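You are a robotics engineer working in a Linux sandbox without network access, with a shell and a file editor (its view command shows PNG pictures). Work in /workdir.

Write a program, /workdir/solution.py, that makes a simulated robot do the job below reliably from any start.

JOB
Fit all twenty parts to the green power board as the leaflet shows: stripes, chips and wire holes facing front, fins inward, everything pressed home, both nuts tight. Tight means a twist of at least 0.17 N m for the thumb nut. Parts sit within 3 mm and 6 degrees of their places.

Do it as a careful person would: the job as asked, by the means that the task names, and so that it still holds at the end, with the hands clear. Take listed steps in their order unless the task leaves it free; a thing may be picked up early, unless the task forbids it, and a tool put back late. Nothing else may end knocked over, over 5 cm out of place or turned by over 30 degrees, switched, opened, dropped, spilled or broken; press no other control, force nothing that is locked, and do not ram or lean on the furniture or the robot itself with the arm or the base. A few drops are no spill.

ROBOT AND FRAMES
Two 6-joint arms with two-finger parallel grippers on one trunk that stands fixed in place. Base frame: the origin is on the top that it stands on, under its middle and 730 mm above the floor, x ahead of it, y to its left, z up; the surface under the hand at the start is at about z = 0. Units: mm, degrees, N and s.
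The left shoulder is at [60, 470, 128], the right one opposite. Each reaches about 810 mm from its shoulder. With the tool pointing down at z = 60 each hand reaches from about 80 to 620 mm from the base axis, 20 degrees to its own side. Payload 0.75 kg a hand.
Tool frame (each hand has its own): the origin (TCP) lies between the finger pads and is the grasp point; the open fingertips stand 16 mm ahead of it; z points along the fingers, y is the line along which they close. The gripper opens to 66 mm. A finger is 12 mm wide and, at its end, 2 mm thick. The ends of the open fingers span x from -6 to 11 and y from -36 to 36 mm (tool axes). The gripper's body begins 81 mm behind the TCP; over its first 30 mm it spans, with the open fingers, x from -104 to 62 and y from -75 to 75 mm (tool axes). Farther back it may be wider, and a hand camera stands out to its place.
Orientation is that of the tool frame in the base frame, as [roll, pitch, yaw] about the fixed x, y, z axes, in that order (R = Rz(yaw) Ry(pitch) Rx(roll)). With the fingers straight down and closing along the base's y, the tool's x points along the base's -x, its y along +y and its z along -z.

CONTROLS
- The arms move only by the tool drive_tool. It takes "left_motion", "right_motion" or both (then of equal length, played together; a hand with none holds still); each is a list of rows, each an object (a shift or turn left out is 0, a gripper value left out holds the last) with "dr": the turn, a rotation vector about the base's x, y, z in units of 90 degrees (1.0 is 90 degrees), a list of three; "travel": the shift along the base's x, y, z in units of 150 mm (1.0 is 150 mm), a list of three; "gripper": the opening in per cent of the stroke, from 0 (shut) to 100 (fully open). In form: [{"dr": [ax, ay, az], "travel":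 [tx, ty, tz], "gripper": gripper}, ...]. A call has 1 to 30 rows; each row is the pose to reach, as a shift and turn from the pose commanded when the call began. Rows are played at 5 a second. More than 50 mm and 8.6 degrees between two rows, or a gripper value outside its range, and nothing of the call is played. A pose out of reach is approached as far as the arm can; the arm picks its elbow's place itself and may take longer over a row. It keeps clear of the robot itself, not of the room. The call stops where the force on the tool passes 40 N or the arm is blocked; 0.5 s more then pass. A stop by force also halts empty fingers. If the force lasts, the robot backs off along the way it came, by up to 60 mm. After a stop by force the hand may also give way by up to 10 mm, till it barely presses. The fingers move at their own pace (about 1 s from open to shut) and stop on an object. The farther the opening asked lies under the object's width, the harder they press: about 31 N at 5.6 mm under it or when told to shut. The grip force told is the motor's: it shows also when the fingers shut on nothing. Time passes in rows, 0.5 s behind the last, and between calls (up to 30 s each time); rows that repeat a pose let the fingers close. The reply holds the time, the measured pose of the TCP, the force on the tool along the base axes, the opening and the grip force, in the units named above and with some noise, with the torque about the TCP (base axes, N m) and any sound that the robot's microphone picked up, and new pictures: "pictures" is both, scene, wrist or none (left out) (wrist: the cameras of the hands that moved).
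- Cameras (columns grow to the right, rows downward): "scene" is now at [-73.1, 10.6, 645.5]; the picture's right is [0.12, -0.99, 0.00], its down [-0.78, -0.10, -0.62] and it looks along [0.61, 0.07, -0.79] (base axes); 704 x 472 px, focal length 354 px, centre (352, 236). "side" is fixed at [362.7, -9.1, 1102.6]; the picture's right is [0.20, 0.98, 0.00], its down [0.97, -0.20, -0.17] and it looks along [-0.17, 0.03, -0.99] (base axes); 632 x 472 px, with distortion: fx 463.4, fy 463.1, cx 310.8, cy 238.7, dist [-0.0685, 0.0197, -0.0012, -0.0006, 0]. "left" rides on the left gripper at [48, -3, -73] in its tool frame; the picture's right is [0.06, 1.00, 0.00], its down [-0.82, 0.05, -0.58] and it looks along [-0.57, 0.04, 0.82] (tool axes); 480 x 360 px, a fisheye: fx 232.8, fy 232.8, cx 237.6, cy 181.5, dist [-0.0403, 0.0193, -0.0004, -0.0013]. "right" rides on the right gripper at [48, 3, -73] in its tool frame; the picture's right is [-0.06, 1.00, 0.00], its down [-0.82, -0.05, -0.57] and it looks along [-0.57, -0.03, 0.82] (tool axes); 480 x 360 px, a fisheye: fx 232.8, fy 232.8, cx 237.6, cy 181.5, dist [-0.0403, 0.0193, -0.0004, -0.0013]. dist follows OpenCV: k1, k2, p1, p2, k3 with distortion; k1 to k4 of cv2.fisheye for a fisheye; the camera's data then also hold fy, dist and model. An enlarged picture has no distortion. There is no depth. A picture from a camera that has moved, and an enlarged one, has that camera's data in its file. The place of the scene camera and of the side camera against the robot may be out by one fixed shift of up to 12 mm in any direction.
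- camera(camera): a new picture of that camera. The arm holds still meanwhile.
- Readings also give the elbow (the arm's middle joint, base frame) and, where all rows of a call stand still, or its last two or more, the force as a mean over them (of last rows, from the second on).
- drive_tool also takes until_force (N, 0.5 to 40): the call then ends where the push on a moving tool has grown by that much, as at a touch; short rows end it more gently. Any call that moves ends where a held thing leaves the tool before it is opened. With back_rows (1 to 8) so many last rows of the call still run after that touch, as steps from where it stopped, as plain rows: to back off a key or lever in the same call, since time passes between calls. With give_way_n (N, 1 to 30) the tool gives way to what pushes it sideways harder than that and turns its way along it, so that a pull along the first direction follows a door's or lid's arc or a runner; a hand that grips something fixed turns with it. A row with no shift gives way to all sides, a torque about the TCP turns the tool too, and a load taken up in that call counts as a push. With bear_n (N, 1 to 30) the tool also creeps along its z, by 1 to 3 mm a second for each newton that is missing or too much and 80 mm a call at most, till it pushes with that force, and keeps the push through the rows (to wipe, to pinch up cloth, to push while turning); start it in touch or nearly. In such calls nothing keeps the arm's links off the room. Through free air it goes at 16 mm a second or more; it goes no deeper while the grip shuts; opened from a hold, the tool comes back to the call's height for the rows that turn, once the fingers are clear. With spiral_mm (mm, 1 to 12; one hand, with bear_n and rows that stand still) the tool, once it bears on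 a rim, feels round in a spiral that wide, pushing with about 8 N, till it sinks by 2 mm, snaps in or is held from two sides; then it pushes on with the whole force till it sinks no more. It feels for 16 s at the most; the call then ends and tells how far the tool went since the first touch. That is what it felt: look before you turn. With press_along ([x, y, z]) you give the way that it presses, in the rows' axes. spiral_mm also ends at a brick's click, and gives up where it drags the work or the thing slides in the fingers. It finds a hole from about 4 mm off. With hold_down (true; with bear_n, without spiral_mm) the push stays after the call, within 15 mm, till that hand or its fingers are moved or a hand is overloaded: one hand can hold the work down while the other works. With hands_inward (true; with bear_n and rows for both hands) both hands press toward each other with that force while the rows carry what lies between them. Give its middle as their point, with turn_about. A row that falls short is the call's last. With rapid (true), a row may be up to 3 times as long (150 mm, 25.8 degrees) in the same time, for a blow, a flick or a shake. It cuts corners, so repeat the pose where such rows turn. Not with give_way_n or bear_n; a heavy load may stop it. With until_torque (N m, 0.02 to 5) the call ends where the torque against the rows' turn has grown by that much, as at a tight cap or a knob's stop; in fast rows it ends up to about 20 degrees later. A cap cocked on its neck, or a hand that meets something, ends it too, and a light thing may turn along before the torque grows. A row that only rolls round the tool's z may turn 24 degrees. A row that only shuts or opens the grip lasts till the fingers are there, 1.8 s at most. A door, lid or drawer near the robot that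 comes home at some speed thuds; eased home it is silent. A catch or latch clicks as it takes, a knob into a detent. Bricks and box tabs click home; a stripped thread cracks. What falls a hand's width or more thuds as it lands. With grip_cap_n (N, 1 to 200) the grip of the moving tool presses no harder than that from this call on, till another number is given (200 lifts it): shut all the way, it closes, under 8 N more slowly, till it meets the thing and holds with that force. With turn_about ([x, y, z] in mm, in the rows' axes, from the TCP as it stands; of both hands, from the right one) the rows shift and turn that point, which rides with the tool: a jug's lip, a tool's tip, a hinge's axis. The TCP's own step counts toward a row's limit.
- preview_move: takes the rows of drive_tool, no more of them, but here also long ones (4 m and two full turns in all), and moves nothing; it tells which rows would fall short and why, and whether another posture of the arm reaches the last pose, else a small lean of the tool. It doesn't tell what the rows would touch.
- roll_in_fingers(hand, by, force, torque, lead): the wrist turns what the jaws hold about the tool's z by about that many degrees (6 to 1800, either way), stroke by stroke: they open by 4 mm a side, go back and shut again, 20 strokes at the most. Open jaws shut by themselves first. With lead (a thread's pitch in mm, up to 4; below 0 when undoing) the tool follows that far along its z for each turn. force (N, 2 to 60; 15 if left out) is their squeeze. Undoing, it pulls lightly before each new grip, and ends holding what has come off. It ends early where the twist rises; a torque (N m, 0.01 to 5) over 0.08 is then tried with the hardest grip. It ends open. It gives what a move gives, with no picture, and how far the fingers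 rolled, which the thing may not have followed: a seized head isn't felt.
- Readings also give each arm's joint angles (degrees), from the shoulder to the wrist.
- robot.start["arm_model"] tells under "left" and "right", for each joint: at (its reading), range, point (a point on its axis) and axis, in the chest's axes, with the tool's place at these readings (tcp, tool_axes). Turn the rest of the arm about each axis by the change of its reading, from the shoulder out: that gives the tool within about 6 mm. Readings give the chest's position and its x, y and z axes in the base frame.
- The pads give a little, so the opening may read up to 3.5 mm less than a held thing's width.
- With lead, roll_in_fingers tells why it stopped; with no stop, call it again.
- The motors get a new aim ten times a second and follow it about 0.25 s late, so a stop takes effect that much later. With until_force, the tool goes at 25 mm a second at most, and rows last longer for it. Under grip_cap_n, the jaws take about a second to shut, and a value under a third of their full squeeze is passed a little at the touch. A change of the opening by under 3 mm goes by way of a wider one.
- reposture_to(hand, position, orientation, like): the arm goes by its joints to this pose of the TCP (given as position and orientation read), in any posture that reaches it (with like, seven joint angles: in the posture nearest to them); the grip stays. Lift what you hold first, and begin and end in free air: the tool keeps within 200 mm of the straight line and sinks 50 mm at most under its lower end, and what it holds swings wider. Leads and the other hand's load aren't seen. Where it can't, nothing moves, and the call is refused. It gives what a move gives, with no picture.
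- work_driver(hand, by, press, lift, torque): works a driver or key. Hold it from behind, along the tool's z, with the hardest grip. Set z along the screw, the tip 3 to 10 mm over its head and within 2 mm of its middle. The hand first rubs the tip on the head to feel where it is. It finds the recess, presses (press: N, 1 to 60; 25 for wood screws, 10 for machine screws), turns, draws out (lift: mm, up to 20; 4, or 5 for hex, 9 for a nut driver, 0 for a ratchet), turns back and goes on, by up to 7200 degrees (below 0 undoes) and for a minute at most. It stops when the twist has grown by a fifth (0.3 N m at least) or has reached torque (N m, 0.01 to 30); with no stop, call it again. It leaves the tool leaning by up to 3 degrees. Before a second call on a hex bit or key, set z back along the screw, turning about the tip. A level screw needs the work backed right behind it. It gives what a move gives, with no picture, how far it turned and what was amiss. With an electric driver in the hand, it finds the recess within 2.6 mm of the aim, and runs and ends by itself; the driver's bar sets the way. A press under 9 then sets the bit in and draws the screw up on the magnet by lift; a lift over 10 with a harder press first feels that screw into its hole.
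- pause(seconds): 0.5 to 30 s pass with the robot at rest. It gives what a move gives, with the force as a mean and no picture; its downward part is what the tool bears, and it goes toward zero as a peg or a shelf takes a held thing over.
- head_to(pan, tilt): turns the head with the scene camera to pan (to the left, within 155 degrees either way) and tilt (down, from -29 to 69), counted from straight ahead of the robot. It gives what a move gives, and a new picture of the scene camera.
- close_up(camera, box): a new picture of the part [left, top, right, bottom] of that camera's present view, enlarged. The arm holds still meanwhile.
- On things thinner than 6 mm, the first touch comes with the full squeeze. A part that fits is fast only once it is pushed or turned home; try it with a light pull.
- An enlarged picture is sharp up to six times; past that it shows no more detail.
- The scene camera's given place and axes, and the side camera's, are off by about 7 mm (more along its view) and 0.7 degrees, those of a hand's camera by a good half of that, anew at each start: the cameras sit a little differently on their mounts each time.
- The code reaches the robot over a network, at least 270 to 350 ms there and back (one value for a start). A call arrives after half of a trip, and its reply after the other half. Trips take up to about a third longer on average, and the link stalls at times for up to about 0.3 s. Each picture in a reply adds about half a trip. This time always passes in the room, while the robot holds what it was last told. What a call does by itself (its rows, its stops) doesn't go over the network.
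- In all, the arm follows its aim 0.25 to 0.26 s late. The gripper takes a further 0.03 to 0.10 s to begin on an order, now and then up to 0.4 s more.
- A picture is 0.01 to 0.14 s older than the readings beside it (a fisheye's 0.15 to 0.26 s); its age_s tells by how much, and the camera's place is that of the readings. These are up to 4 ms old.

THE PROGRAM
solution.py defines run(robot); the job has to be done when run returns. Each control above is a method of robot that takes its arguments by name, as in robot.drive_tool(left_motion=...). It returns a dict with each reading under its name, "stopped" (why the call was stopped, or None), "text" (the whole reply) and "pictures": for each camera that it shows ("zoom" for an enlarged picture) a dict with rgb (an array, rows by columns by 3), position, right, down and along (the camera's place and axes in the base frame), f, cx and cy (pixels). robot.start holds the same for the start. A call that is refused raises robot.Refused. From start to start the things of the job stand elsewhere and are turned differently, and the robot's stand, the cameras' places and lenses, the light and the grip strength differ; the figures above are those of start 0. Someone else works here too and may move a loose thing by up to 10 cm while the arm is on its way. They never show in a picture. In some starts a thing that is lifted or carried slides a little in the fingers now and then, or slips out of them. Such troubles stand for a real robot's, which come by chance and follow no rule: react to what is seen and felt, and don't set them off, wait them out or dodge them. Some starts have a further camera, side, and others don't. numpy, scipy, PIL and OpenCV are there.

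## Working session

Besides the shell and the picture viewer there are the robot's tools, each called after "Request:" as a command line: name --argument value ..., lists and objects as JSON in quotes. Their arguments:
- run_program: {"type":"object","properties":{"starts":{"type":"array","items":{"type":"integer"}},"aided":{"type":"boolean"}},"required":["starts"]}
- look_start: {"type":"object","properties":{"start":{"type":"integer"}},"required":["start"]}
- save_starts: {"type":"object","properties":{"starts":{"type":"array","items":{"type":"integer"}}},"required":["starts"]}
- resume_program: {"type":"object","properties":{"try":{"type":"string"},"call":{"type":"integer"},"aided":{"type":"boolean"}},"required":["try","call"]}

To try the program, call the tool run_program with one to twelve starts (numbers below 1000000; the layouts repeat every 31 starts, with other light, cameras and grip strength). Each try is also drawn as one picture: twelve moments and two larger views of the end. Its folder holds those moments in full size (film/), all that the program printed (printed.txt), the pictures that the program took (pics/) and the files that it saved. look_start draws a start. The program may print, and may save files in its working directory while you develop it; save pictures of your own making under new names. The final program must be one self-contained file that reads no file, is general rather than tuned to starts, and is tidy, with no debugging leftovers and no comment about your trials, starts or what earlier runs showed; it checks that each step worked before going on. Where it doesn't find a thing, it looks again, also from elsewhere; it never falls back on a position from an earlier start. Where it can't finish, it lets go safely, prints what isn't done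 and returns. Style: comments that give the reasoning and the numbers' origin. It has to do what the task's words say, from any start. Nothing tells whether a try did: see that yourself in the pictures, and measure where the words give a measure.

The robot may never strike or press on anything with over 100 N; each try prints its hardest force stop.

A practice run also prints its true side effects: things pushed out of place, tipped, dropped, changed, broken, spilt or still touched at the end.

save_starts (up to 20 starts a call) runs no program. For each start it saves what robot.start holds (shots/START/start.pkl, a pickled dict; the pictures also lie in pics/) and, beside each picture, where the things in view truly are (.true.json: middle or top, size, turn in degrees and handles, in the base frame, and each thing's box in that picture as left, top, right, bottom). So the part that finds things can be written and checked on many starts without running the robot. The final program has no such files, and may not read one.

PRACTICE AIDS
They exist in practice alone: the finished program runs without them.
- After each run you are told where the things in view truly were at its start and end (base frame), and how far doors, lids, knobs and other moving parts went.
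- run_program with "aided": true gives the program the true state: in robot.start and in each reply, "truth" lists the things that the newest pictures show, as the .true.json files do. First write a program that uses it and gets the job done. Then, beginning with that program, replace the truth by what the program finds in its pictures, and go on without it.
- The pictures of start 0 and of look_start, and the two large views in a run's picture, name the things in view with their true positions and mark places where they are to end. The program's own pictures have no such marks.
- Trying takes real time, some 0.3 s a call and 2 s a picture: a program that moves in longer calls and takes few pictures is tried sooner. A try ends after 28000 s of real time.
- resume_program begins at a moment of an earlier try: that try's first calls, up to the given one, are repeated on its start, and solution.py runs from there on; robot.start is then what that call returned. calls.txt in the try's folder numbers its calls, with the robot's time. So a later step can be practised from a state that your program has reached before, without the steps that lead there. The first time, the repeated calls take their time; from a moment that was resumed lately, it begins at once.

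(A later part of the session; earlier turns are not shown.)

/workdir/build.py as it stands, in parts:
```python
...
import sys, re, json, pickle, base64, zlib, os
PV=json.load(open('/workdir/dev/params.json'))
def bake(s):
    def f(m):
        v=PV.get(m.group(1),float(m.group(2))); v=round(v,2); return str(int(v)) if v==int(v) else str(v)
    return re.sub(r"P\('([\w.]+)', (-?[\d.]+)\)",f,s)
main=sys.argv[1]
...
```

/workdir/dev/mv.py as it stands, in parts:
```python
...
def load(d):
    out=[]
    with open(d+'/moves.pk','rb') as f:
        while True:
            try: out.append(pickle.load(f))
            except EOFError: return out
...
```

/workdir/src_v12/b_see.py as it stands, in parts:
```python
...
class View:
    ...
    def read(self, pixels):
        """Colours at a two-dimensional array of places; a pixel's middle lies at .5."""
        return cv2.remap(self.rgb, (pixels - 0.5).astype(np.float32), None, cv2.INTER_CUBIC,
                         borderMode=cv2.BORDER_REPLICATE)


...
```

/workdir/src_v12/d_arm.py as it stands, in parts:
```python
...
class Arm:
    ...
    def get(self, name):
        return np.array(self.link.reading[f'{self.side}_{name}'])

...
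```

```bash
cd /workdir; cat src/a_geo.py; sed -n 1,130p src/c_models.py | sed -E "s/P\('[a-z.0-9_A-Z]+', (-?[0-9.]+)\)/\1/g"
```

```text
import collections
import contextlib
import functools
import itertools

import cv2
import numpy as np
from scipy.spatial import ConvexHull
from scipy.spatial.distance import cdist
from scipy.spatial.transform import Rotation


# ------------------------------------------------------------------------------------------------
# Poses are 4 x 4 matrices, in millimetres. Angles are in degrees unless a name says otherwise.
# ------------------------------------------------------------------------------------------------

def pose(x=0.0, y=0.0, z=0.0, yaw=0.0, pitch=0.0, roll=0.0):
    T = np.eye(4)
    T[:3, :3] = Rotation.from_euler('xyz', [roll, pitch, yaw], degrees=True).as_matrix()
    T[:3, 3] = x, y, z
    return T


def step(d):
    """The pose of a shift d[:3] and a rotation vector d[3:]."""
    T = np.eye(4)
    T[:3, :3] = Rotation.from_rotvec(d[3:], degrees=True).as_matrix()
    T[:3, 3] = d[:3]
    return T


def unstep(T):
    return np.r_[T[:3, 3], Rotation.from_matrix(T[:3, :3]).as_rotvec(degrees=True)]


def apply(T, points):
    return np.asarray(points) @ T[:3, :3].T + T[:3, 3]


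def raised(T, by):
    return pose(z=by) @ T


def yaw_of(T):
    return np.degrees(np.arctan2(T[1, 0], T[0, 0]))


def angle_between(A, B):
    return norm(unstep(inv(A) @ B)[3:])


def slant(a, b):
    """The angle between two unit vectors."""
    return np.degrees(np.arccos(np.clip(np.dot(a, b), -1, 1)))


def wrap(angle, period=360.0):
    return (angle + period / 2) % period - period / 2


inv = np.linalg.inv
norm = np.linalg.norm


# ------------------------------------------------------------------------------------------------
# Things are modelled as coloured convex solids; prints and holes are very flat solids on top.
# ------------------------------------------------------------------------------------------------

class Solid:
    """The convex hull of some points. One that isn't `traced` only hides what lies behind it."""

    def __init__(self, points, colour, traced=True):
        self.points, self.colour, self.traced = np.asarray(points, float), colour, traced

    def moved(self, T):
        return Solid(apply(T, self.points), self.colour, self.traced)


def box(x, y, z, colour, bevel=0.0, traced=True):
    """A box over three ranges (a number r stands for -r to r), its edges cut off by `bevel`."""
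    spans = np.array([(-s, s) if np.isscalar(s) else s for s in (x, y, z)], float)
    middle, half = spans.mean(1), np.abs(spans[:, 1] - spans[:, 0]) / 2
    corners = np.array(list(itertools.product((-1, 1), repeat=3)))
    cuts = 1 - np.eye(3) if bevel else np.zeros((1, 3))
    return Solid(np.vstack([middle + corners * (half - bevel * c) for c in cuts]), colour, traced)


def arc(radius, z, start=0.0, end=360.0, sides=48):
    a = np.radians(np.linspace(start, end, sides, endpoint=end - start < 360))
    return np.c_[radius * np.cos(a), radius * np.sin(a), np.full(sides, z)]


def turned(profile, colour, traced=True, **kw):
    """A body of revolution about z, from (radius, z) pairs."""
    return Solid(np.vstack([arc(r, z, **kw) for r, z in profile]), colour, traced)


def flat(outline, colour, layer=1):
    """A print on a level face: a pyramid so low that only its rim shows as an edge."""
    rim = np.asarray(outline, float) + (0, 0, 0.004 * layer)
    return Solid(np.vstack([rim, rim.mean(0) + (0, 0, 0.003)]), colour)


def disc(x, y, z, radius, colour, layer=1):
    return flat(arc(radius, z, sides=32) + (x, y, 0), colour, layer)


def patch(x, y, z, half_x, half_y, colour, layer=1):
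    return flat([(x + i * half_x, y + j * half_y, z) for i in (-1, 1) for j in (-1, 1)], colour, layer)


class Shape:
    """Solids joined to one rigid thing, with the tables that rays and edge tracing need."""

    def __init__(self, solids):
        self.solids = solids
        self.points = np.vstack([s.points for s in solids])
        self.middle = (self.points.min(0) + self.points.max(0)) / 2
        self.radius = norm(self.points - self.middle, axis=1).max()
        self.colours = np.array([s.colour for s in solids], float)
        self.centres = np.array([(s.points.min(0) + s.points.max(0)) / 2 for s in solids])
        self.radii = np.array([norm(s.points - c, axis=1).max() for s, c in zip(solids, self.centres)])
        self.planes, ends, faces, first = [], [np.zeros((0, 2), int)], [np.zeros((0, 2, 3))], 0
        for solid in solids:
            hull = ConvexHull(solid.points)
            self.planes.append(hull.equations[np.unique(hull.equations.round(6), axis=0, return_index=True)[1]])
            i, k = np.nonzero(hull.neighbors > np.arange(len(hull.neighbors))[:, None])
            normals = np.stack([hull.equations[i, :3], hull.equations[hull.neighbors[i, k], :3]], 1)
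            real = solid.traced & ((normals[:, 0] * normals[:, 1]).sum(1) < 0.9999)
            ends.append(first + np.c_[hull.simplices[i, (k + 1) % 3], hull.simplices[i, (k + 2) % 3]][real])
            faces.append(normals[real])
            first += len(solid.points)
        self.ends, self.faces = np.vstack(ends), np.vstack(faces)
        self.sharp = (self.faces[:, 0] * self.faces[:, 1]).sum(1) < np.cos(np.radians(25))

    @functools.lru_cache(maxsize=None)
    def without(self, indices):
        return Shape([s for k, s in enumerate(self.solids) if k not in indices])

    def blank(self):
        """The same thing without edges to trace."""
        return Shape([Solid(s.points, s.colour, False) for s in self.solids])


def cast(things, origin, rays):
    """Distance, colour and index of the first of `things`, (shape, pose) pairs, on each unit ray."""
    distance = np.full(len(rays), np.inf)
    colour, which = np.full((len(rays), 3), np.nan), np.full(len(rays), -1)
    for index, (shape, T) in enumerate(things):
        o, d = apply(inv(T), origin), rays @ T[:3, :3]
        centres = shape.centres - o
        passes = (centres ** 2).sum(1)[:, None] - (centres @ d.T) ** 2 < shape.radii[:, None] ** 2
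        for k in np.nonzero(passes.any(1))[0]:
            near, planes = np.nonzero(passes[k])[0], shape.planes[k]
            slope = d[near] @ planes[:, :3].T
            t = -(planes[:, :3] @ o + planes[:, 3]) / np.where(slope == 0, 1e-12, slope)
            enter, leave = np.where(slope < 0, t, 0).max(1), np.where(slope >= 0, t, np.inf).min(1)
            hit = (enter < leave) & (enter < distance[near])
            distance[near[hit]], colour[near[hit]], which[near[hit]] = enter[hit], shape.colours[k], index
    return distance, colour, which


def gap(points, things):
    """The least distance of the points from `things`, rather too small than too large."""
    least = 30.0
    for shape, T in things:
        local = apply(inv(T), points)
        for k in np.nonzero(cdist(shape.centres, local).min(1) < shape.radii + least)[0]:
            planes, own = shape.planes[k], shape.solids[k].points
            from_box = norm(local - np.clip(local, own.min(0), own.max(0)), axis=1)
            from_faces = (local @ planes[:, :3].T + planes[:, 3]).max(1)
            least = min(least, np.where(from_box > 0, np.maximum(from_box, from_faces), from_faces).min())
    return least


def corners(shape, T, margin=0.0):
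    low, high = shape.points.min(0) - margin, shape.points.max(0) + margin
    return apply(T, list(itertools.product(*zip(low, high))))


def ways_to_lie(shape):
    """Poses with the thing's middle over the origin and its lowest point at z = 0, and whether it
    would rest so by itself. They lie about 25 degrees apart, since it may also lean on something."""
    faces = ConvexHull(shape.points - shape.middle).equations
    feet = -faces[:, 3:] * faces[:, :3]
    rests = faces[(feet @ faces[:, :3].T + faces[:, 3]).max(1) < 0.3]
    others = np.random.default_rng(0).normal(size=(600, 3))
    kept, ways = np.zeros((0, 3)), []
    for k, down in enumerate([*rests[np.argsort(-rests[:, 3]), :3], *others / norm(others, axis=1)[:, None]]):
        if (kept @ down < np.cos(np.radians(22))).all():
            kept = np.vstack([kept, down])
            across = np.cross(down, np.eye(3)[np.argmin(np.abs(down))])
            T = np.eye(4)
            T[:3, :3] = across / norm(across), np.cross(across, down) / norm(across), -down
            T = T @ pose(*-shape.middle)
            ways.append((raised(T, -apply(T, shape.points)[:, 2].min()), k < len(rests)))
    return ways


def skin(solids, parts=7):
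    """Points spread over the faces of the solids."""
    shares = np.array([(i, j, parts - i - j) for i in range(parts + 1) for j in range(parts + 1 - i)]) / parts
    points = [(shares @ s.points[ConvexHull(s.points).simplices]).reshape(-1, 3) for s in solids]
    return np.unique(np.vstack(points).round(1), axis=0)
# ------------------------------------------------------------------------------------------------
# The kit. Sizes were measured from enlarged pictures taken from several sides. The board's frame
# lies in the middle of its top face, x to the back and y to the left. A part's frame lies in the
# middle of the face that it stands on, and is parallel to the board's once the part is fitted.
# ------------------------------------------------------------------------------------------------

GREEN, FOAM, TABLE, SHADE = (43, 96, 66), (105, 140, 168), (76, 120, 109), (62, 75, 82)
WHITE, BLACK, HOLE, STEEL = (195, 208, 207), (33, 38, 43), (12, 12, 14), (138, 155, 164)
YELLOW, BLUE, NAVY, RED = (175, 163, 58), (33, 77, 147), (38, 54, 78), (150, 42, 48)
LIME, BROWN, BRASS, COPPER = (54, 142, 80), (118, 73, 52), (120, 100, 25), (125, 80, 48)


# Where the pins of each kind of part stand, and so its holes in the board.
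PINS = {'relay': [(6, 11), (-6, 11), (0, -11)], 'film': [(0, -13.5), (0, 13.5)], 'striped': [(-5, 0), (5, 0)],
        'small': list(itertools.product((-10, 10), (-8, 8))), 'large': list(itertools.product((-17, 17), (-15, 15))),
        'choke': [(0, -12), (0, 12)], 'sink': [(0, -36), (0, 36)]}


def pins(kind):
    return [turned([(1, 0), (1, -5), (0.4, -6)], STEEL, traced=False, sides=12).moved(pose(x, y)) for x, y in PINS[kind]]


def relay():
    """The strokes of the word RELAY on its top tell which way up and round it is."""
    height = 22
    word = [[(-2.2, 10.1), (2.1, 10.1), (2, 7.4), (0, 7.4), (-0.2, 10.1)], [(-0.2, 8.4), (-2.2, 7.1)],
            [(2.1, 2.4), (2.1, 5.2), (-2.1, 5.2), (-2.1, 2.3)], [(0, 5.2), (0, 2.6)], [(2.2, 0.7), (-2.1, 0.7), (-2.1, -1.8)],
            [(-2.2, -2.8), (2.2, -4.6), (-2.2, -6.4)], [(-1, -3.4), (-1, -5.8)],
            [(2.2, -7), (-0.3, -8.7), (2.2, -10.3)], [(-0.3, -8.7), (-2.2, -8.7)]]
    strokes = [Solid(np.vstack([arc(0.6, height + z, sides=8) + (*end, 0) for end in ends for z in (0, 0.01)]), WHITE, False)
               for line in word for ends in zip(line, line[1:])]
    return [box(10, 15, (0, height), BLACK, 1), *pins('relay'), *strokes]


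def film_capacitor():
    return [box(7.5, 16, (0, 25), YELLOW, 1), *pins('film')]


def large_transformer():
    top = 44
    return [box(20, 20, (0, 4), BLACK, 0.6),
            box(9, 26.7, (4, top - 0.2), BLACK, 1),
            box(6, 27, (4, top), YELLOW, 0.2),
            box(22, 18, (11, 36), YELLOW, 4), *pins('large')]


def small_transformer():
    top = 25
    return [box(12.5, 11, (0, 3), BLACK, 0.6),
            box(5.5, 13.2, (3, top - 0.2), BLACK, 1),
            box(3.5, 13.5, (3, top), BLUE, 0.2),
            box(12, 9, (7, 20), BLUE, 2.5), *pins('small')]


def choke():
    r, w, b, inner = 17.8, 9, 1.5, 7
    loop = [(r, w - b), (r - b, w), (inner + b, w), (inner, w - b)]
    wire = Solid([(x, j * 0.7, k * z) for x, z in loop for j in (-1, 1) for k in (-1, 1)], COPPER)
    ring = [wire.moved(pose(yaw=0 * 3 + k * 360 / 22)) for k in range(22)]
    ring.append(turned([(16.3, k * 7.5) for k in (-1, 1)], (60, 115, 75), traced=False))
    return [box(10, 16, (0, 3), WHITE, 0.6),
            *[s.moved(pose(0, 0, 21, pitch=90)) for s in ring], *pins('choke')]


def striped_capacitor():
    r, h, b, s = 15, 45, 1.2, 26
    stripe = [(r + 0.1, 3), (r + 0.1, h - b), (r - b + 0.1, h + 0.05)]
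    return [turned([(r, 0), (r, h - b), (r - b, h)], NAVY),
            turned(stripe, WHITE, start=180 - s, end=180 + s, sides=8),
            flat(np.vstack([arc(r - b + 0.1, h + 0.05, 180 - s, 180 + s, 8), [(-1, 0, h + 0.05)]]), WHITE),
            disc(0, 0, h + 0.06, 11.5, (170, 174, 184), 2), *pins('striped')]


def heat_sink():
    """Nine fins towards -x, with shade between their tips; the two transistors sit on the back."""
    y, h, back, thick = 45, 42, 12, 1.6
    lows = np.linspace(0.3, h - thick, 9)
    return [box((6, back), y, (lows[0], h), STEEL, 0.3), box((-11, 6), y - 0.3, (1, 41), SHADE, traced=False),
            *[box((-12, 6 if k in (0, 8) else -11), y, (z, z + thick), STEEL) for k, z in enumerate(lows)],
            *[box((back, 16.5), (k * 14, k * 30), (10, 31),
                  BLACK, 0.6) for k in (-1, 1)], *pins('sink')]


def fan():
    side = 7.5
    hubs = [disc(0, 0, side, 8, WHITE).moved(pose(0, 0, 25, roll=r)) for r in (-90, 90)]
    return [box(25, side, (0, 50), BLACK), *hubs]


def clamp_bar():
    h = 9
    return [box(20, 46, (0, h), BROWN),
            *[disc(0, k * 30, h, 3, HOLE) for k in (-1, 1)]]


def thumb_nut():
    r, h, b = 11.2, 16, 0.6
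    return [turned([(r, 6), (r, h - b), (r - b, h)], BLACK),
            turned([(7, 0), (7, 6)], BLACK),
            disc(0, 0, h, 3, HOLE), disc(0, 0, 0, 3, HOLE).moved(pose(roll=180))]


def fuse():
    """Its frame lies in the middle of its axis."""
    r, end, cap = 5.1, 19, 10.5
    caps = [turned([(r, k * cap), (r, k * (end - 0.9)), (r - 0.9, k * end)], STEEL) for k in (-1, 1)]
    tube = turned([(4.9, -cap), (4.9, cap)], (200, 195, 175))
    return [s.moved(pose(roll=90)) for s in (tube, *caps)]


def terminal_block():
    x, h = 7, 16
    wires = [patch(0, k * 7.6, x, 3, 2.5, HOLE).moved(pose(0, 0, 6, pitch=-90))
             for k in (-1, 0, 1)]
    screws = [disc(0, k * 7.6, h + 0.3, 2.3, STEEL) for k in (-1, 0, 1)]
    return [box(x, 12.5, (0, h), LIME, 0.8), box(4, 9.5, (-8, 0), LIME), *wires, *screws]


def blue_card():
    t = 0.8
    return [box(t, 25, (0, 30), BLUE, 0.2), box(t, 21, (-8, 0), BLUE),
            box((-3.3, -t), (-6, 14), (12, 20), BLACK, 0.5)]


def red_card():
    t = 0.8
    return [box(t, 19, (0, 30), RED, 0.2), box(t, 15, (-8, 0), RED),
            box((-3.3, -t), (-5, 11), (12, 20), BLACK, 0.5)]
```

```bash
cd /workdir; sed -n 1,260p src/b_see.py; sed -n 300,420p src/b_see.py
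```

```text
# ------------------------------------------------------------------------------------------------
# Finding modelled things in pictures
# ------------------------------------------------------------------------------------------------

def camera_pose(picture):
    T = np.eye(4)
    T[:3, :3] = Rotation.from_matrix(np.array([picture[k] for k in ('right', 'down', 'along')]).T).as_matrix()
    T[:3, 3] = picture['position']
    return T


class View:
    """A picture without distortion, the pose that its camera is taken to have, and what rides along with it."""

    def __init__(self, picture, T, riders=()):
        self.riders = [(shape, inv(T) @ own) for shape, own in riders]
        self.rgb = cv2.GaussianBlur(picture['rgb'].astype(np.float32), (0, 0), 0.7)
        self.f, self.centre, self.T = picture['f'], np.array([picture['cx'], picture['cy']]), T
        self.size = np.array(self.rgb.shape[1::-1])
        self.raw = picture['rgb']  #DBG

    @property
    def cover(self):
        return [(shape, self.T @ own) for shape, own in self.riders]

    def project(self, points):
        p = apply(inv(self.T), points)
        return self.f * p[..., :2] / np.maximum(p[..., 2:], 1.0) + self.centre

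    def rays(self, pixels):
        d = np.c_[(pixels - self.centre) / self.f, np.ones(len(pixels))] @ self.T[:3, :3].T
        return d / norm(d, axis=1)[:, None]

    def holds(self, pixels, margin=3):
        return ((pixels > margin) & (pixels < self.size - margin)).all(-1)

    def read(self, pixels):
        """Colours at a two-dimensional array of places; a pixel's middle lies at .5."""
        return cv2.remap(self.rgb, (pixels - 0.5).astype(np.float32), None, cv2.INTER_CUBIC,
                         borderMode=cv2.BORDER_REPLICATE)


def tint(rgb):
    """Log colour, with brightness counting little: it changes with shade, the hue hardly does."""
    logs = np.log(np.maximum(rgb, 0) + 12)
    return logs - 0.6 * logs.mean(-1, keepdims=True)


class Trace:
    """Points on the edges of `things` that the view should show, and the edges found near them."""

    def __init__(self, view, things, others, spacing=4.0, most=900):
        self.view = view
        eye, ends, self.source = view.T[:3, 3], [], []
        for shape, T in things:
            towards = apply(inv(T), eye) - shape.points[shape.ends[:, 0]]
            lit = (shape.faces * towards[:, None]).sum(2) > 0
            shown = shape.ends[(lit[:, 0] != lit[:, 1]) | (shape.sharp & lit.all(1))]
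            ends.append(apply(T, shape.points)[shown])
            self.source.append(shown)
        ends = np.vstack(ends)
        depth = apply(inv(view.T), ends.mean(1))[:, 2]
        pixels = view.project(ends)
        seen = (depth > 20) & (pixels.max(1) > 0).all(1) & (pixels.min(1) < view.size).all(1)
        across = np.cross(ends[:, 1] - ends[:, 0], (ends.mean(1) - eye) / norm(ends.mean(1) - eye, axis=1)[:, None])
        lengths = np.r_[0, np.cumsum(seen * norm(across, axis=1) * view.f / np.maximum(depth, 20))]
        marks = np.arange(spacing / 2, lengths[-1], spacing)
        edge = np.searchsorted(lengths, marks) - 1
        share = (marks - lengths[edge]) / (lengths[edge + 1] - lengths[edge])
        direction = ends[edge, 1] - ends[edge, 0]
        points = ends[edge, 0] + share[:, None] * direction
        pixels = view.project(points)
        along = view.project(points + 1e-3 * direction) - pixels
        normals = along[:, ::-1] * (1, -1) / np.maximum(norm(along, axis=1), 1e-12)[:, None]
        keep = np.nonzero(view.holds(pixels))[0]
        sides = np.vstack([pixels[keep] + s * normals[keep] for s in (0, -1, 1)])
        distance, colour, _ = cast(things + others, eye, view.rays(sides))
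        free = np.nonzero(distance[:len(keep)] > norm(points[keep] - eye, axis=1) - 0.3)[0]
        free = free[np.linspace(0, len(free) - 1, min(most, len(free))).astype(int)]
        keep, colour = keep[free], colour.reshape(3, -1, 3)[:, free]
        self.points, self.pixels, self.normals = points[keep], pixels[keep], normals[keep]
        self.edge, self.share = edge[keep], share[keep]
        self.contrast = tint(colour[2]) - tint(colour[1])

    def slopes(self, pivot):
        """How far each point moves across its edge, in pixels, per unit of a step made at `pivot`."""
        local = apply(inv(pivot), self.points)
        moved = [self.view.project(apply(pivot @ step(0.01 * e), local)) for e in np.eye(6)]
        return np.stack([((m - self.pixels) * self.normals).sum(1) / 0.01 for m in moved], 1)

    def measure(self, reach, folds=True):
        """Offsets and weights of the likeliest edges within `reach` pixels of each point.

        Folds within one colour are faint and would be drawn to a stronger edge next to them, so
        they are of use only once the pose is nearly right.
        """
        s = np.arange(-reach - 3, reach + 4.0)
        line = self.pixels[:, None] + s[:, None] * self.normals[:, None]
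        aside = self.normals[:, None, ::-1] * (1, -1)
        rgb = sum(self.view.read(line + t * aside) for t in (-1.5, 0, 1.5)) / 3
        rise = norm(rgb[:, 3:-1] - rgb[:, 1:-3], axis=2)
        left, mid, right = rise[:, :-2], rise[:, 1:-1], rise[:, 2:]
        peak = (mid > left) & (mid >= right) & self.view.holds(line[:, 3:-3], 1)
        offset = s[3:-3] + 0.5 * (left - right) / np.minimum(left - 2 * mid + right, -1e-6)
        strength = (mid / (rgb[:, 3:-3].mean(2) + 40)) ** 2
        # An edge between two known colours has to change the right way; a fold may change either way.
        change = tint(rgb[:, 5:-1]) - tint(rgb[:, 1:-5])
        contrast = np.nan_to_num(self.contrast)[:, None]
        agree = (change * contrast).sum(2) / (norm(change, axis=2) * norm(contrast, axis=2) + 1e-6)
        known = norm(contrast, axis=2) > 0.05
        self.sure = known[:, 0] | np.isnan(self.contrast[:, 0])
        trust = np.where(known, np.clip(0.35 + 0.8 * agree, 0.03, 1), np.where(self.sure[:, None], 0.7, 0.3 * folds))
        weight = peak * trust * strength / (strength + 0.12 ** 2)
        best = np.argsort(-weight, axis=1)[:, :5 + int(reach) // 8]
        return np.take_along_axis(offset * peak, best, 1), np.take_along_axis(weight, best, 1)


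def match(slopes, offsets, weights, blur, starts, stiffness, centre):
    """Moves each of the steps `starts` to where the edges agree best; gives them and their scores.

    Each point is drawn to the found edges within about `blur` pixels; a spring of the given
    stiffness ties the step to `centre`. Neighbouring points err together, so they count a fraction.
    """
    steps, count = starts, 0.3
    for _ in range(4):
        gap = offsets - (steps @ slopes.T)[..., None]
        pull = weights * np.exp(-0.5 * (gap / blur) ** 2)
        total = pull.sum(2) + 0.15
        hold = count * pull.sum(2) / total / blur ** 2
        information = np.einsum('hn,ni,nj->hij', hold, slopes, slopes, optimize=True) + stiffness
        force = count * ((pull * gap).sum(2) / total / blur ** 2) @ slopes - (steps - centre) @ stiffness
        steps = steps + np.linalg.solve(information, force[..., None])[..., 0]
    spring = 0.5 * np.einsum('hi,ij,hj->h', steps - centre, stiffness, steps - centre)
    return steps, count * np.log(total / 0.15).sum(1) - spring, information


class Fit:
    """Shifts and turns `things` as one until their edges lie on those in the views.

    `sigma` is how far they may be off, as a step (mm, degrees) made at the pose `pivot`. The result
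    has `move` (to multiply their poses with), `step`, `error` (its standard deviations), `count`
    (the edge points in view) and `quality` (the share of them that the picture bears out).
    """

    def __init__(self, views, things, others, pivot, sigma):
        sigma = np.array(sigma, float)
        stiffness = np.diag(sigma ** -2.0)
        self.step, self.error, self.move = np.zeros(6), sigma, np.eye(4)
        self.count = self.quality = self.score = 0
        random = np.random.default_rng(0)
        for stage in range(4):
            moved = [(shape, self.move @ T) for shape, T in things]
            self.traces = [Trace(view, moved, others, most=(350, 500, 900, 900)[stage]) for view in views]
            self.traces = [t for t in self.traces if len(t.points) > 8]
            if not self.traces:
                return
            slopes = np.vstack([t.slopes(self.move @ pivot) for t in self.traces])
            width = (1.0, 0.25, 0.0, 0.0)[stage]
            doubt = np.percentile(norm(slopes * sigma, axis=1), 80) * width
            found = [t.measure(int(np.clip(2.5 * doubt, 5, 90)), folds=stage == 3) for t in self.traces]
            offsets, weights = (np.vstack(f) for f in zip(*found))
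            steps, blur = np.zeros((1, 6)), max(doubt / 4, (1.5, 1.5, 1.5, 0.9)[stage])
            if width:
                # Try many steps drawn from the doubt, and follow the most promising ones.
                steps = np.vstack([steps, random.normal(size=(1500, 6)) * sigma * width])
                grid = np.arange(-100, 101.0)
                table = (weights[:, None] * np.exp(-0.5 * ((offsets[:, None] - grid[:, None]) / blur) ** 2)).sum(2)
                at = np.clip((steps @ slopes.T).round().astype(int) + 100, 0, 200)
                scores = np.log(table + 0.15)[np.arange(len(slopes)), at].sum(1)
                steps = steps[np.r_[0, np.argsort(-scores)[:24]]]
            while True:
                steps, scores, information = match(slopes, offsets, weights, blur, steps, stiffness, -self.step)
                best = np.argsort(-scores)[:max(4, len(steps) * 2 // 3)]
                steps, scores, information = steps[best], scores[best], information[best]
                if blur <= (2.5, 1.2, 0.8, 0.6)[stage]:
                    break
                blur *= 0.65
            self.step = unstep(step(self.step) @ step(steps[0]))
            self.move = pivot @ step(self.step) @ inv(pivot)
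        sure = np.concatenate([t.sure for t in self.traces])
        gap = offsets - (slopes @ steps[0])[:, None]
        self.borne = (weights * (np.abs(gap) < 1.2)).max(1) > 0.25
        self.count, self.quality = sure.sum(), self.borne[sure].sum() / max(sure.sum(), 1)
        self.error, self.score = np.sqrt(np.diag(inv(information[0]))), scores[0]


def find(view, things, pivot, reach, yaws, grain, ground=(), cover=()):
    """Rough search for `things` within `reach` of `pivot`, turned about it by any of `yaws`.

    The picture is redrawn as seen from above on the plane of the pivot, at `grain` mm a pixel, and
    compared by colour with the model drawn the same way, on a rim of `ground`; what `cover` hides is
    left out. Gives (misfit, move) pairs, the best first.
    """
    eye, origin = view.T[:3, 3], pivot[:3, 3]
    corners = np.vstack([apply(T, shape.points) for shape, T in things])
    cast_down = eye + (corners - eye) * ((origin[2] - eye[2]) / (corners[:, 2:] - eye[2]))
    half = min(int(norm(cast_down - origin, axis=1).max() / grain) + 4, 80)
    shift = int(reach / grain)

    def plane(n):
        x, y = np.mgrid[-n:n + 1, -n:n + 1] * grain
        return origin + np.stack([x, y, 0 * x], -1)

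    pixels = view.project(plane(half + shift))
    hidden = cast(cover, eye, view.rays(pixels.reshape(-1, 2)))[2].reshape(pixels.shape[:2]) >= 0
    seen = cv2.erode((view.holds(pixels) & ~hidden).astype(np.float32), np.ones((3, 3)))
    image = cv2.GaussianBlur(tint(view.read(pixels)), (0, 0), 0.6) * seen[..., None]
    rays = plane(half).reshape(-1, 3) - eye
    rays /= norm(rays, axis=1)[:, None]
    results = []
    for yaw in yaws:
        turn = pose(*origin, yaw) @ pose(*-origin)
        _, colour, which = cast([(shape, turn @ T) for shape, T in things] + list(ground), eye, rays)
        mask = ((which >= 0) & (which < len(things))).reshape(2 * half + 1, -1).astype(np.float32)
        if ground:
            mask = cv2.dilate(mask, np.ones((7, 7))) * (which >= 0).reshape(mask.shape)
        model = (np.nan_to_num(tint(colour)).reshape(*mask.shape, 3) * mask[..., None]).astype(np.float32)

        def total(a, b):
            return cv2.matchTemplate(a.astype(np.float32), b.astype(np.float32), cv2.TM_CCORR)

        # Mean squared difference over the pixels in view, less most of what a colour cast explains.
        count = total(seen, mask)
        square = total((image ** 2).sum(2), mask) - 2 * total(image, model) + total(seen, (model ** 2).sum(2))
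        count_safe = np.maximum(count, 1)
        bias = sum((total(image[..., c], mask) - total(seen, model[..., c])) ** 2 for c in range(3))
        misfit = (square - 0.7 * bias / count_safe) / count_safe
        misfit[count < max(0.6 * count.max(), 1)] = np.inf
        i, j = np.unravel_index(np.argmin(misfit), misfit.shape)
        results.append((misfit[i, j], pose((i - shift) * grain, (j - shift) * grain) @ turn))
    return sorted(results, key=lambda r: r[0])


class Surprise:
    """Which of a grid of pixels look more like a lost thing than like the `known` things.

    `before` is an earlier view from the same place and the things that have left it since; it
    explains what has no model. `gain` holds one map for each of the thing's colours.
    """

    def __init__(self, view, pixels, shape, known, before=None):
        eye, self.rays = view.T[:3, 3], view.rays(pixels.reshape(-1, 2))
        self.distance, expected, _ = cast(known, eye, self.rays)
        seen = tint(view.read(pixels)).reshape(-1, 3)
        plain = (expected == FOAM).all(1) | (expected == GREEN).all(1)
        gauge = plain if plain.sum() > 200 else np.isfinite(self.distance)
        if gauge.any():
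            seen -= np.median((seen - tint(expected))[gauge], 0)
        unlike = np.nan_to_num(norm(seen - tint(expected), axis=1), nan=0.3)
        if before:
            earlier, gone = before
            change = seen - tint(earlier.read(earlier.project(eye + 500 * self.rays).reshape(pixels.shape))).reshape(-1, 3)
            change = norm(change - np.median(change, 0), axis=1)
            unlike = np.where(cast(gone, eye, self.rays)[2] >= 0, unlike, np.minimum(unlike, change))
        self.palette = np.unique(shape.colours, axis=0)
        misfit = norm(seen[:, None] - tint(self.palette), axis=2)
        gain = (unlike[:, None] - misfit) / np.maximum(2 * np.maximum(unlike[:, None], misfit), 1)
        self.gain = (gain * view.holds(pixels, 0).reshape(-1, 1)).reshape(*pixels.shape[:2], -1)


def edge_maps(rgb, spread):
    """For each of twelve directions, how plainly an edge across it shows within `spread` pixels, from 0 to 1."""
    down, right = np.gradient(np.log(np.maximum(rgb, 0) + 40).astype(np.float32), axis=(0, 1))
    power, maps = (down ** 2 + right ** 2).sum(2) + 1e-9, []
    for angle in np.radians(np.arange(0, 180, 15)):
        share = ((right * np.cos(angle) + down * np.sin(angle)) ** 2).sum(2) / power
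        plain = cv2.GaussianBlur(share ** 8 * power / (power + 0.04 ** 2), (0, 0), 1)
        maps.append(cv2.GaussianBlur(cv2.dilate(plain, np.ones((2 * spread + 1,) * 2)), (0, 0), 2))
    return np.array(maps)


def edge_judge(view, shape, known, centre, distance):
    """The same by the edges that the known things don't explain. Bare metal takes on the colours around it."""
    half, shift = 160, 60
    grain = shape.radius * view.f / distance / shift
    pixels = square(centre, half, grain)
    drawn = np.nan_to_num(cast(known, view.T[:3, 3], view.rays(pixels.reshape(-1, 2)))[1]).reshape(len(pixels), -1, 3)
    maps = edge_maps(view.read(pixels), 3) * view.holds(pixels) * (1 - edge_maps(cv2.GaussianBlur(drawn, (0, 0), 1), 5))
    maps -= maps.mean(0) + 0.05                             # clutter has edges in all directions
    shifts = square(0, shift // 4, 4).reshape(-1, 2)

    def judge(T):
        trace = Trace(view, [(shape, T)], [], spacing=6 * grain, most=300)
        cells = np.clip(((trace.pixels - centre) / grain).round().astype(int), shift - half, half - shift) + half
        ways = (np.degrees(np.arctan2(trace.normals[:, 1], trace.normals[:, 0])) / 15).round().astype(int) % 12
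        # Many edges in one direction, such as fins, tell little more than a few.
        scores = maps[ways, cells[:, 1] + shifts[:, 1:], cells[:, 0] + shifts[:, :1]] @ np.bincount(ways)[ways] ** -0.5
        return scores.max(), centre + grain * shifts[np.argmax(scores)]
    return judge


def guesses(view, shape, ways, spot, ground, known):
    """The likeliest poses of a thing seen in front of the point `spot` that lies at the height `ground`.

    Each way to lie is drawn at every 15 degrees and shifted over the picture.
    """
    eye, centre, best = view.T[:3, 3], view.project(spot), []

    def on_ray(pixel, height):
        ray = view.rays(pixel[None])[0]
        return eye + ray * (height - eye[2]) / ray[2]

    def lying(pixel, way, yaw):
        return pose(*on_ray(pixel, ground + apply(way, shape.middle)[2])[:2], ground, yaw) @ way

    for method, count in ((colour_judge, 7), (edge_judge, 14)):
        judge, found = method(view, shape, known, centre, norm(on_ray(centre, ground + 12) - eye)), []
        for (way, rests), yaw in itertools.product(ways, range(0, 360, 15)):
            score, pixel = judge(lying(centre, way, yaw))
            found.append((score * (1.0 if rests else 0.92), lying(pixel, way, yaw)))
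        for _, T in sorted(found, key=lambda f: -f[0])[:300]:
            # Of poses that differ little, or only by the thing's own likeness to itself, the first will do.
            if len(best) < count and all(unlikeness(shape, T, other) > 0.12 * shape.radius for other in best):
                best.append(T)
    return best


def window(view, points, count):
    """A grid of pixels over the points, and the area in square millimetres that each stands for."""
    pixels = view.project(points)
    area = np.prod(np.ptp(pixels, axis=0) / count * norm(points.mean(0) - view.T[:3, 3]) / view.f)
    return np.stack(np.meshgrid(*np.linspace(pixels.min(0), pixels.max(0), count).T), -1), area


def explained(view, shape, T, known):
    """The area that a thing at T shows, and how much better it explains the colours there than the known things do."""
    pixels, area = window(view, corners(shape, T, 0.7 * shape.radius), 80)      # what lies around it gauges the light
    surprise = Surprise(view, pixels, shape, known)
    distance, colour, _ = cast([(shape, T)], view.T[:3, 3], surprise.rays)
    own = (colour[:, None] == surprise.palette).all(2) & (distance < surprise.distance)[:, None]
    gain = surprise.gain.reshape(own.shape)[own]
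    return area * len(gain), gain.sum() / max(len(gain), 1)


def likeliest(view, shape, poses, others, credit=0.0):
    """Of poses at which a thing has much the same outline, the index of the one whose colours fit best.

    The first is kept unless another explains clearly more, by the worth of a few square millimetres.
    `credit` is what else speaks for each pose, in the same measure.
    """
    eye, (grid, area) = view.T[:3, 3], window(view, corners(shape, poses[0], 6), 120)
    rays, seen = view.rays(grid.reshape(-1, 2)), tint(view.read(grid)).reshape(-1, 3)
    drawn = np.array([tint(cast([(shape, T), *others], eye, rays)[1]) for T in poses])
    telling = (np.ptp(drawn, axis=0).max(1) > 0.1) & view.holds(grid).ravel()
    misfits, credit = area * np.minimum(norm(seen - drawn, axis=2), 0.8)[:, telling], credit + np.zeros(len(poses))
    best = int(np.argmin(misfits.sum(1) - credit))
    first, other = misfits[[0, best]][:, misfits[0] != misfits[best]].sum(1)
    note('  likeliest', misfits.sum(1), credit - credit[0], best, '%.1f %.1f' % (first, other))  #DBG
    return best if other - credit[best] < 0.85 * first - credit[0] - 1.5 else 0


def pins_seen(view, shape, T, others):
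    """From 1 if thin streaks show where the pose puts pins in sight, to -1 if none does; 0 if that can't be told.

    A pin stands out from both its sides by 0.3 to 1.2 in log colour, plain ground by less than 0.15.
    """
    pins = tuple(k for k, solid in enumerate(shape.solids) if solid.colour == STEEL and shape.centres[k, 2] < -2)
    eye, marks = view.T[:3, 3], []
    for k in pins:
        points = apply(T, shape.centres[k] + [(0, 0, z) for z in (-1.5, -0.5, 0.5)])
        across = np.cross(T[:3, 2], points[0] - eye)
        pixels = view.project(points[:, None] + np.arange(-3, 3.1, 0.25)[:, None] * across / norm(across))
        front, ground, _ = cast([(shape.without(pins), T), *others], eye, view.rays(pixels[:, 4:21:2].reshape(-1, 2)))
        if view.holds(pixels).all() and front.min() > norm(points - eye, axis=1).max() and not np.ptp(ground, axis=0).any():
            logs = np.log(np.maximum(view.read(pixels), 0).mean(0) + 12)
            left, right = logs[7:-7] - logs[:-14], logs[7:-7] - logs[14:]
            marks.append((np.minimum(norm(left, axis=1), norm(right, axis=1)) * ((left * right).sum(1) > 0)).max())
    return np.percentile(np.clip((np.array(marks or [0.2]) - 0.2) / 0.15, -1, 1), 75)


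def unlikeness(shape, A, B):
    """How far the corners of a thing's solids at pose A lie from the nearest of their colour at pose B."""
    groups = [np.vstack([s.points for s in shape.solids if s.colour == colour]) for colour in {s.colour for s in shape.solids}]
    return max(cdist(apply(A, points), apply(B, points)).min(1).mean() for points in groups)
```

```bash
cd /workdir; python - <<'E'
import re,json,glob
PV=json.load(open('/workdir/dev/params.json'))
def bake(s):
    def f(m):
        v=PV.get(m.group(1),float(m.group(2))); v=round(v,2); return str(int(v)) if v==int(v) else str(v)
    return re.sub(r"P\('([\w.]+)', (-?[\d.]+)\)",f,s)
for f in glob.glob('src/*.py'):
    s=open(f).read(); t=bake(s)
    if s!=t: open(f,'w').write(t); print(f)
E
sed -n 22,220p src/c_models.py
```

```text
src/c_models.py

def relay():
    """The strokes of the word RELAY on its top tell which way up and round it is."""
    height = 22
    word = [[(-2.2, 10.1), (2.1, 10.1), (2, 7.4), (0, 7.4), (-0.2, 10.1)], [(-0.2, 8.4), (-2.2, 7.1)],
            [(2.1, 2.4), (2.1, 5.2), (-2.1, 5.2), (-2.1, 2.3)], [(0, 5.2), (0, 2.6)], [(2.2, 0.7), (-2.1, 0.7), (-2.1, -1.8)],
            [(-2.2, -2.8), (2.2, -4.6), (-2.2, -6.4)], [(-1, -3.4), (-1, -5.8)],
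            [(2.2, -7), (-0.3, -8.7), (2.2, -10.3)], [(-0.3, -8.7), (-2.2, -8.7)]]
    strokes = [Solid(np.vstack([arc(0.6, height + z, sides=8) + (*end, 0) for end in ends for z in (0, 0.01)]), WHITE, False)
               for line in word for ends in zip(line, line[1:])]
    return [box(10, 15, (0, height), BLACK, 1), *pins('relay'), *strokes]


def film_capacitor():
    return [box(7.5, 16, (0, 25), YELLOW, 1), *pins('film')]


def large_transformer():
    top = 44.05
    return [box(22.03, 21.53, (0, 5.01), BLACK, 0.6),
            box(10.67, 27.11, (4.87, top - 0.2), BLACK, 1),
            box(7.01, 27.11, (4, top), YELLOW, 0.2),
            box(20.73, 17.88, (8.82, 38.94), YELLOW, 5), *pins('large')]


def small_transformer():
    top = 25.07
    return [box(12.45, 10.73, (0, 4.92), BLACK, 0.6),
            box(6.08, 13.71, (4.98, top - 0.2), BLACK, 1),
            box(3.75, 13.53, (3, top), BLUE, 0.2),
            box(11.74, 8.94, (8.81, 19.85), BLUE, 2.47), *pins('small')]


def choke():
    r, w, b, inner = 17.98, 8.88, 1.9, 6.99
    loop = [(r, w - b), (r - b, w), (inner + b, w), (inner, w - b)]
    wire = Solid([(x, j * 0.6, k * z) for x, z in loop for j in (-1, 1) for k in (-1, 1)], COPPER)
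    ring = [wire.moved(pose(yaw=2.69 * 3 + k * 360 / 22)) for k in range(22)]
    ring.append(turned([(16.3, k * 7.5) for k in (-1, 1)], (60, 115, 75), traced=False))
    return [box(10.92, 17.96, (0, 3.92), WHITE, 0.6),
            *[s.moved(pose(0, 0, 21.91, pitch=90)) for s in ring], *pins('choke')]


def striped_capacitor():
    r, h, b, s = 15, 44.5, 1.2, 27.5
    stripe = [(r + 0.1, 3), (r + 0.1, h - b), (r - b + 0.1, h + 0.05)]
    return [turned([(r, 0), (r, h - b), (r - b, h)], NAVY),
            turned(stripe, WHITE, start=180 - s, end=180 + s, sides=8),
            flat(np.vstack([arc(r - b + 0.1, h + 0.05, 180 - s, 180 + s, 8), [(-1, 0, h + 0.05)]]), WHITE),
            disc(0, 0, h + 0.06, 11, (170, 174, 184), 2), *pins('striped')]


def heat_sink():
    """Nine fins towards -x, with shade between their tips; the two transistors sit on the back."""
    y, h, back, thick = 45, 41.75, 12, 1.6
    lows = np.linspace(0.25, h - thick, 9)
    return [box((6, back), y, (lows[0], h), STEEL, 0.3), box((-11, 6), y - 0.3, (1, 41), SHADE, traced=False),
            *[box((-12, 6 if k in (0, 8) else -11), y, (z, z + thick), STEEL) for k, z in enumerate(lows)],
            *[box((back, 17), (k * 14, k * 30), (12, 33.8),
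                  BLACK, 0.6) for k in (-1, 1)], *pins('sink')]


def fan():
    side = 7.5
    hubs = [disc(0, 0, side, 9, WHITE).moved(pose(0, 0, 25, roll=r)) for r in (-90, 90)]
    return [box(25, side, (0, 50), BLACK), *hubs]


def clamp_bar():
    h = 9
    return [box(20, 46, (0, h), BROWN),
            *[disc(0, k * 30, h, 3, HOLE) for k in (-1, 1)]]


def thumb_nut():
    r, h, b = 11.5, 15.8, 0.6
    return [turned([(r, 5.5), (r, h - b), (r - b, h)], BLACK),
            turned([(7, 0), (7, 5.5)], BLACK),
            disc(0, 0, h, 2.9, HOLE), disc(0, 0, 0, 2.9, HOLE).moved(pose(roll=180))]


def fuse():
    """Its frame lies in the middle of its axis."""
    r, end, cap = 5.15, 19, 10.5
    caps = [turned([(r, k * cap), (r, k * (end - 0.9)), (r - 0.9, k * end)], STEEL) for k in (-1, 1)]
    tube = turned([(4.8, -cap), (4.8, cap)], (200, 195, 175))
    return [s.moved(pose(roll=90)) for s in (tube, *caps)]


def terminal_block():
    x, h = 7.01, 16
    wires = [patch(0, k * 7.62, x, 3.08, 2.29, HOLE).moved(pose(0, 0, 6.99, pitch=-90))
             for k in (-1, 0, 1)]
    screws = [disc(-0.01, k * 7.62, h + 0.1, 2.38, STEEL) for k in (-1, 0, 1)]
    return [box(x, 12.02, (0, h), LIME, 0.8), box(4, 9.5, (-8, 0), LIME), *wires, *screws]


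def blue_card():
    t = 0.87
    return [box(t, 25.81, (0, 36.33), BLUE, 0.2), box(t, 21, (-8, 0), BLUE),
            box((-4.06, -t), (-6.26, 14.09), (17.5, 25.7), BLACK, 0.5)]


def red_card():
    t = 0.87
    return [box(t, 19.82, (0, 36.31), RED, 0.2), box(t, 15, (-8, 0), RED),
            box((-4.06, -t), (-4.86, 10.84), (17.3, 25.48), BLACK, 0.5)]


def board():
    solids = [box(100, 140, (-1.6, 0), GREEN),
              box(106, 146, (-10, -2), (60, 62, 68), traced=False),
              box(117, 159, (-22, -11), (105, 112, 125), traced=False),
              box((-139, -117), 150, (-22, -21.5), WHITE, traced=False)]
    line = 0.4

    def pads(x, y, places):
        for dx, dy in places:
            solids.extend([disc(x + dx, y + dy, 0, 3, (165, 170, 170), 3), disc(x + dx, y + dy, 0, 1.35, HOLE, 4)])

    def printed(x, y, half_x, half_y, places):
        solids.extend([patch(x, y, 0, half_x + line, half_y + line, WHITE), patch(x, y, 0, half_x - line, half_y - line, GREEN, 2)])
        pads(x, y, places)

    for y in (115, 73, 31, -11):
        r = 15.8
        solids += [disc(-70, y, 0, r + line, WHITE),
                   flat(arc(r - line, 0, -127, 127, 32) + (-70, y, 0), GREEN, 2)]
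        pads(-70, y, PINS['striped'])
    for y in (100, 42):
        printed(-22, y, 8.3, 16.8, PINS['film'])
    for x in (26, 74):
        printed(x, 60, 12.8, 45.8, PINS['sink'])
    printed(-12, -16, 13.3, 14.3, PINS['small'])
    printed(62, -36, 22.8, 27.8, PINS['large'])
    printed(74, -109, 11.8, 18.8, PINS['choke'])
    printed(28, -109, 10.8, 15.8, PINS['relay'])
    for y in (30, 90):
        r, h, s, top = 4.2, 39, 2.5, 62.5
        solids += [s.moved(pose(50, y)) for s in (
            turned([(r, 0), (r, h)], BRASS, sides=6), turned([(s, h), (s, top - s), (0.7 * s, top - 0.3 * s), (0.1, top)], WHITE, sides=16))]
    for k in (-1, 1):
        x0, x1, x2, y0, y1, h = 19.2, 25.7, 28.7, 8.2, 11, 17.4
        walls = [box((k * x1, k * x2), y1, (0, h), WHITE, 0)]
        walls += [box((k * x0, k * x1), (j * y0, j * y1), (0, h), WHITE, 0) for j in (-1, 1)]
        solids += [s.moved(pose(50, 125)) for s in walls]

    def socket(x, y, half_x, half_y, height, wall_x, wall_y, colour):
        solids.extend([box((x - half_x, x + half_x), (y - half_y, y + half_y), (0, height), colour),
                       patch(x, y, height, half_x - wall_x, half_y - wall_y, np.array(colour) * 0.4)])

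    socket(-14, -100, 5, 26, 10, 3.7, 4.5, WHITE)
    socket(-47, -94, 5, 20, 10, 3.7, 4.5, WHITE)
    socket(-80, -118, 7.5, 13, 10, 3.2, 3.2, LIME)
    for k in (-1, 1):
        y0, y1, h = 11.7, 17.3, 12
        clip = [box((j * 5.4, j * 7.4), (k * y0, k * y1), (0, h), BRASS, 0.4) for j in (-1, 1)]
        clip += [box(6, (k * y0, k * y1), (0, 4), BRASS),
                 box(2.9, (k * 20.1, k * 22), (0, 10), BRASS, 0.4)]
        solids += [s.moved(pose(-82, -64)) for s in clip]
    for k in (-1, 1):
        solids += [box(11, (k * 136, k * 158), (-10, 8), (105, 112, 125), traced=False),          # the jig's clamps
                   turned([(8, 8), (8, 12)], RED, traced=False, sides=12).moved(pose(0, k * 147))]
    return solids


def finger():
    """The finger on the tool's +y side with the grip shut: a wedge that meets the other at its tip."""
    tip = [(7.89, 0, 16), (-2.65, 0, 16)]
    root = [(x, y, -25) for x in (15.3, -16.42) for y in (3.63, 19.67)]
    knuckle = turned([(12, 6.5), (12, 28)], BLACK, traced=False, sides=16).moved(pose(13.5, 0, -49, roll=-90))
    shank = Solid([(x, y, z) for x, y0, z in ((16.5, 3.3, -24), (-17, 3.3, -24), (21, 6, -60), (-30, 6, -55), (21, 6, -80), (-21, 6, -80))
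                   for y in (y0, 20 if z > -30 else 36)], BLACK, traced=False)
    return [Solid(tip + root, BLACK), knuckle, shank]


def finger_pair(opening):
    right = finger()
    left = [s.moved(np.diag([1, -1, 1, 1.0])) for s in right]
    return [s.moved(pose(y=opening / 2)) for s in right] + [s.moved(pose(y=-opening / 2)) for s in left]


def gripper_body():
    """What stands behind the fingers: the body as the robot's data give it, and the camera."""
    return [box((-104, 62), 75, (-111, -81), BLACK), box((32, 76), 23, (-105, -62), BLACK)]


def mat(half_x, half_y):
    """Its frame lies in the middle of the foam's top face."""
    return [box(half_x, half_y, (-10.2, 0), FOAM), box(half_x, half_y, (-14, -10.2), BLACK, traced=False)]


def table():
    """As much of its top as the hands reach, and the foot of the robot's mast, in the base frame."""
    return [box((-110, 640), 600, (-20, 0), TABLE, traced=False),
            turned([(56, 0), (56, 20), (35, 150)], SHADE, traced=False, sides=16)]
```

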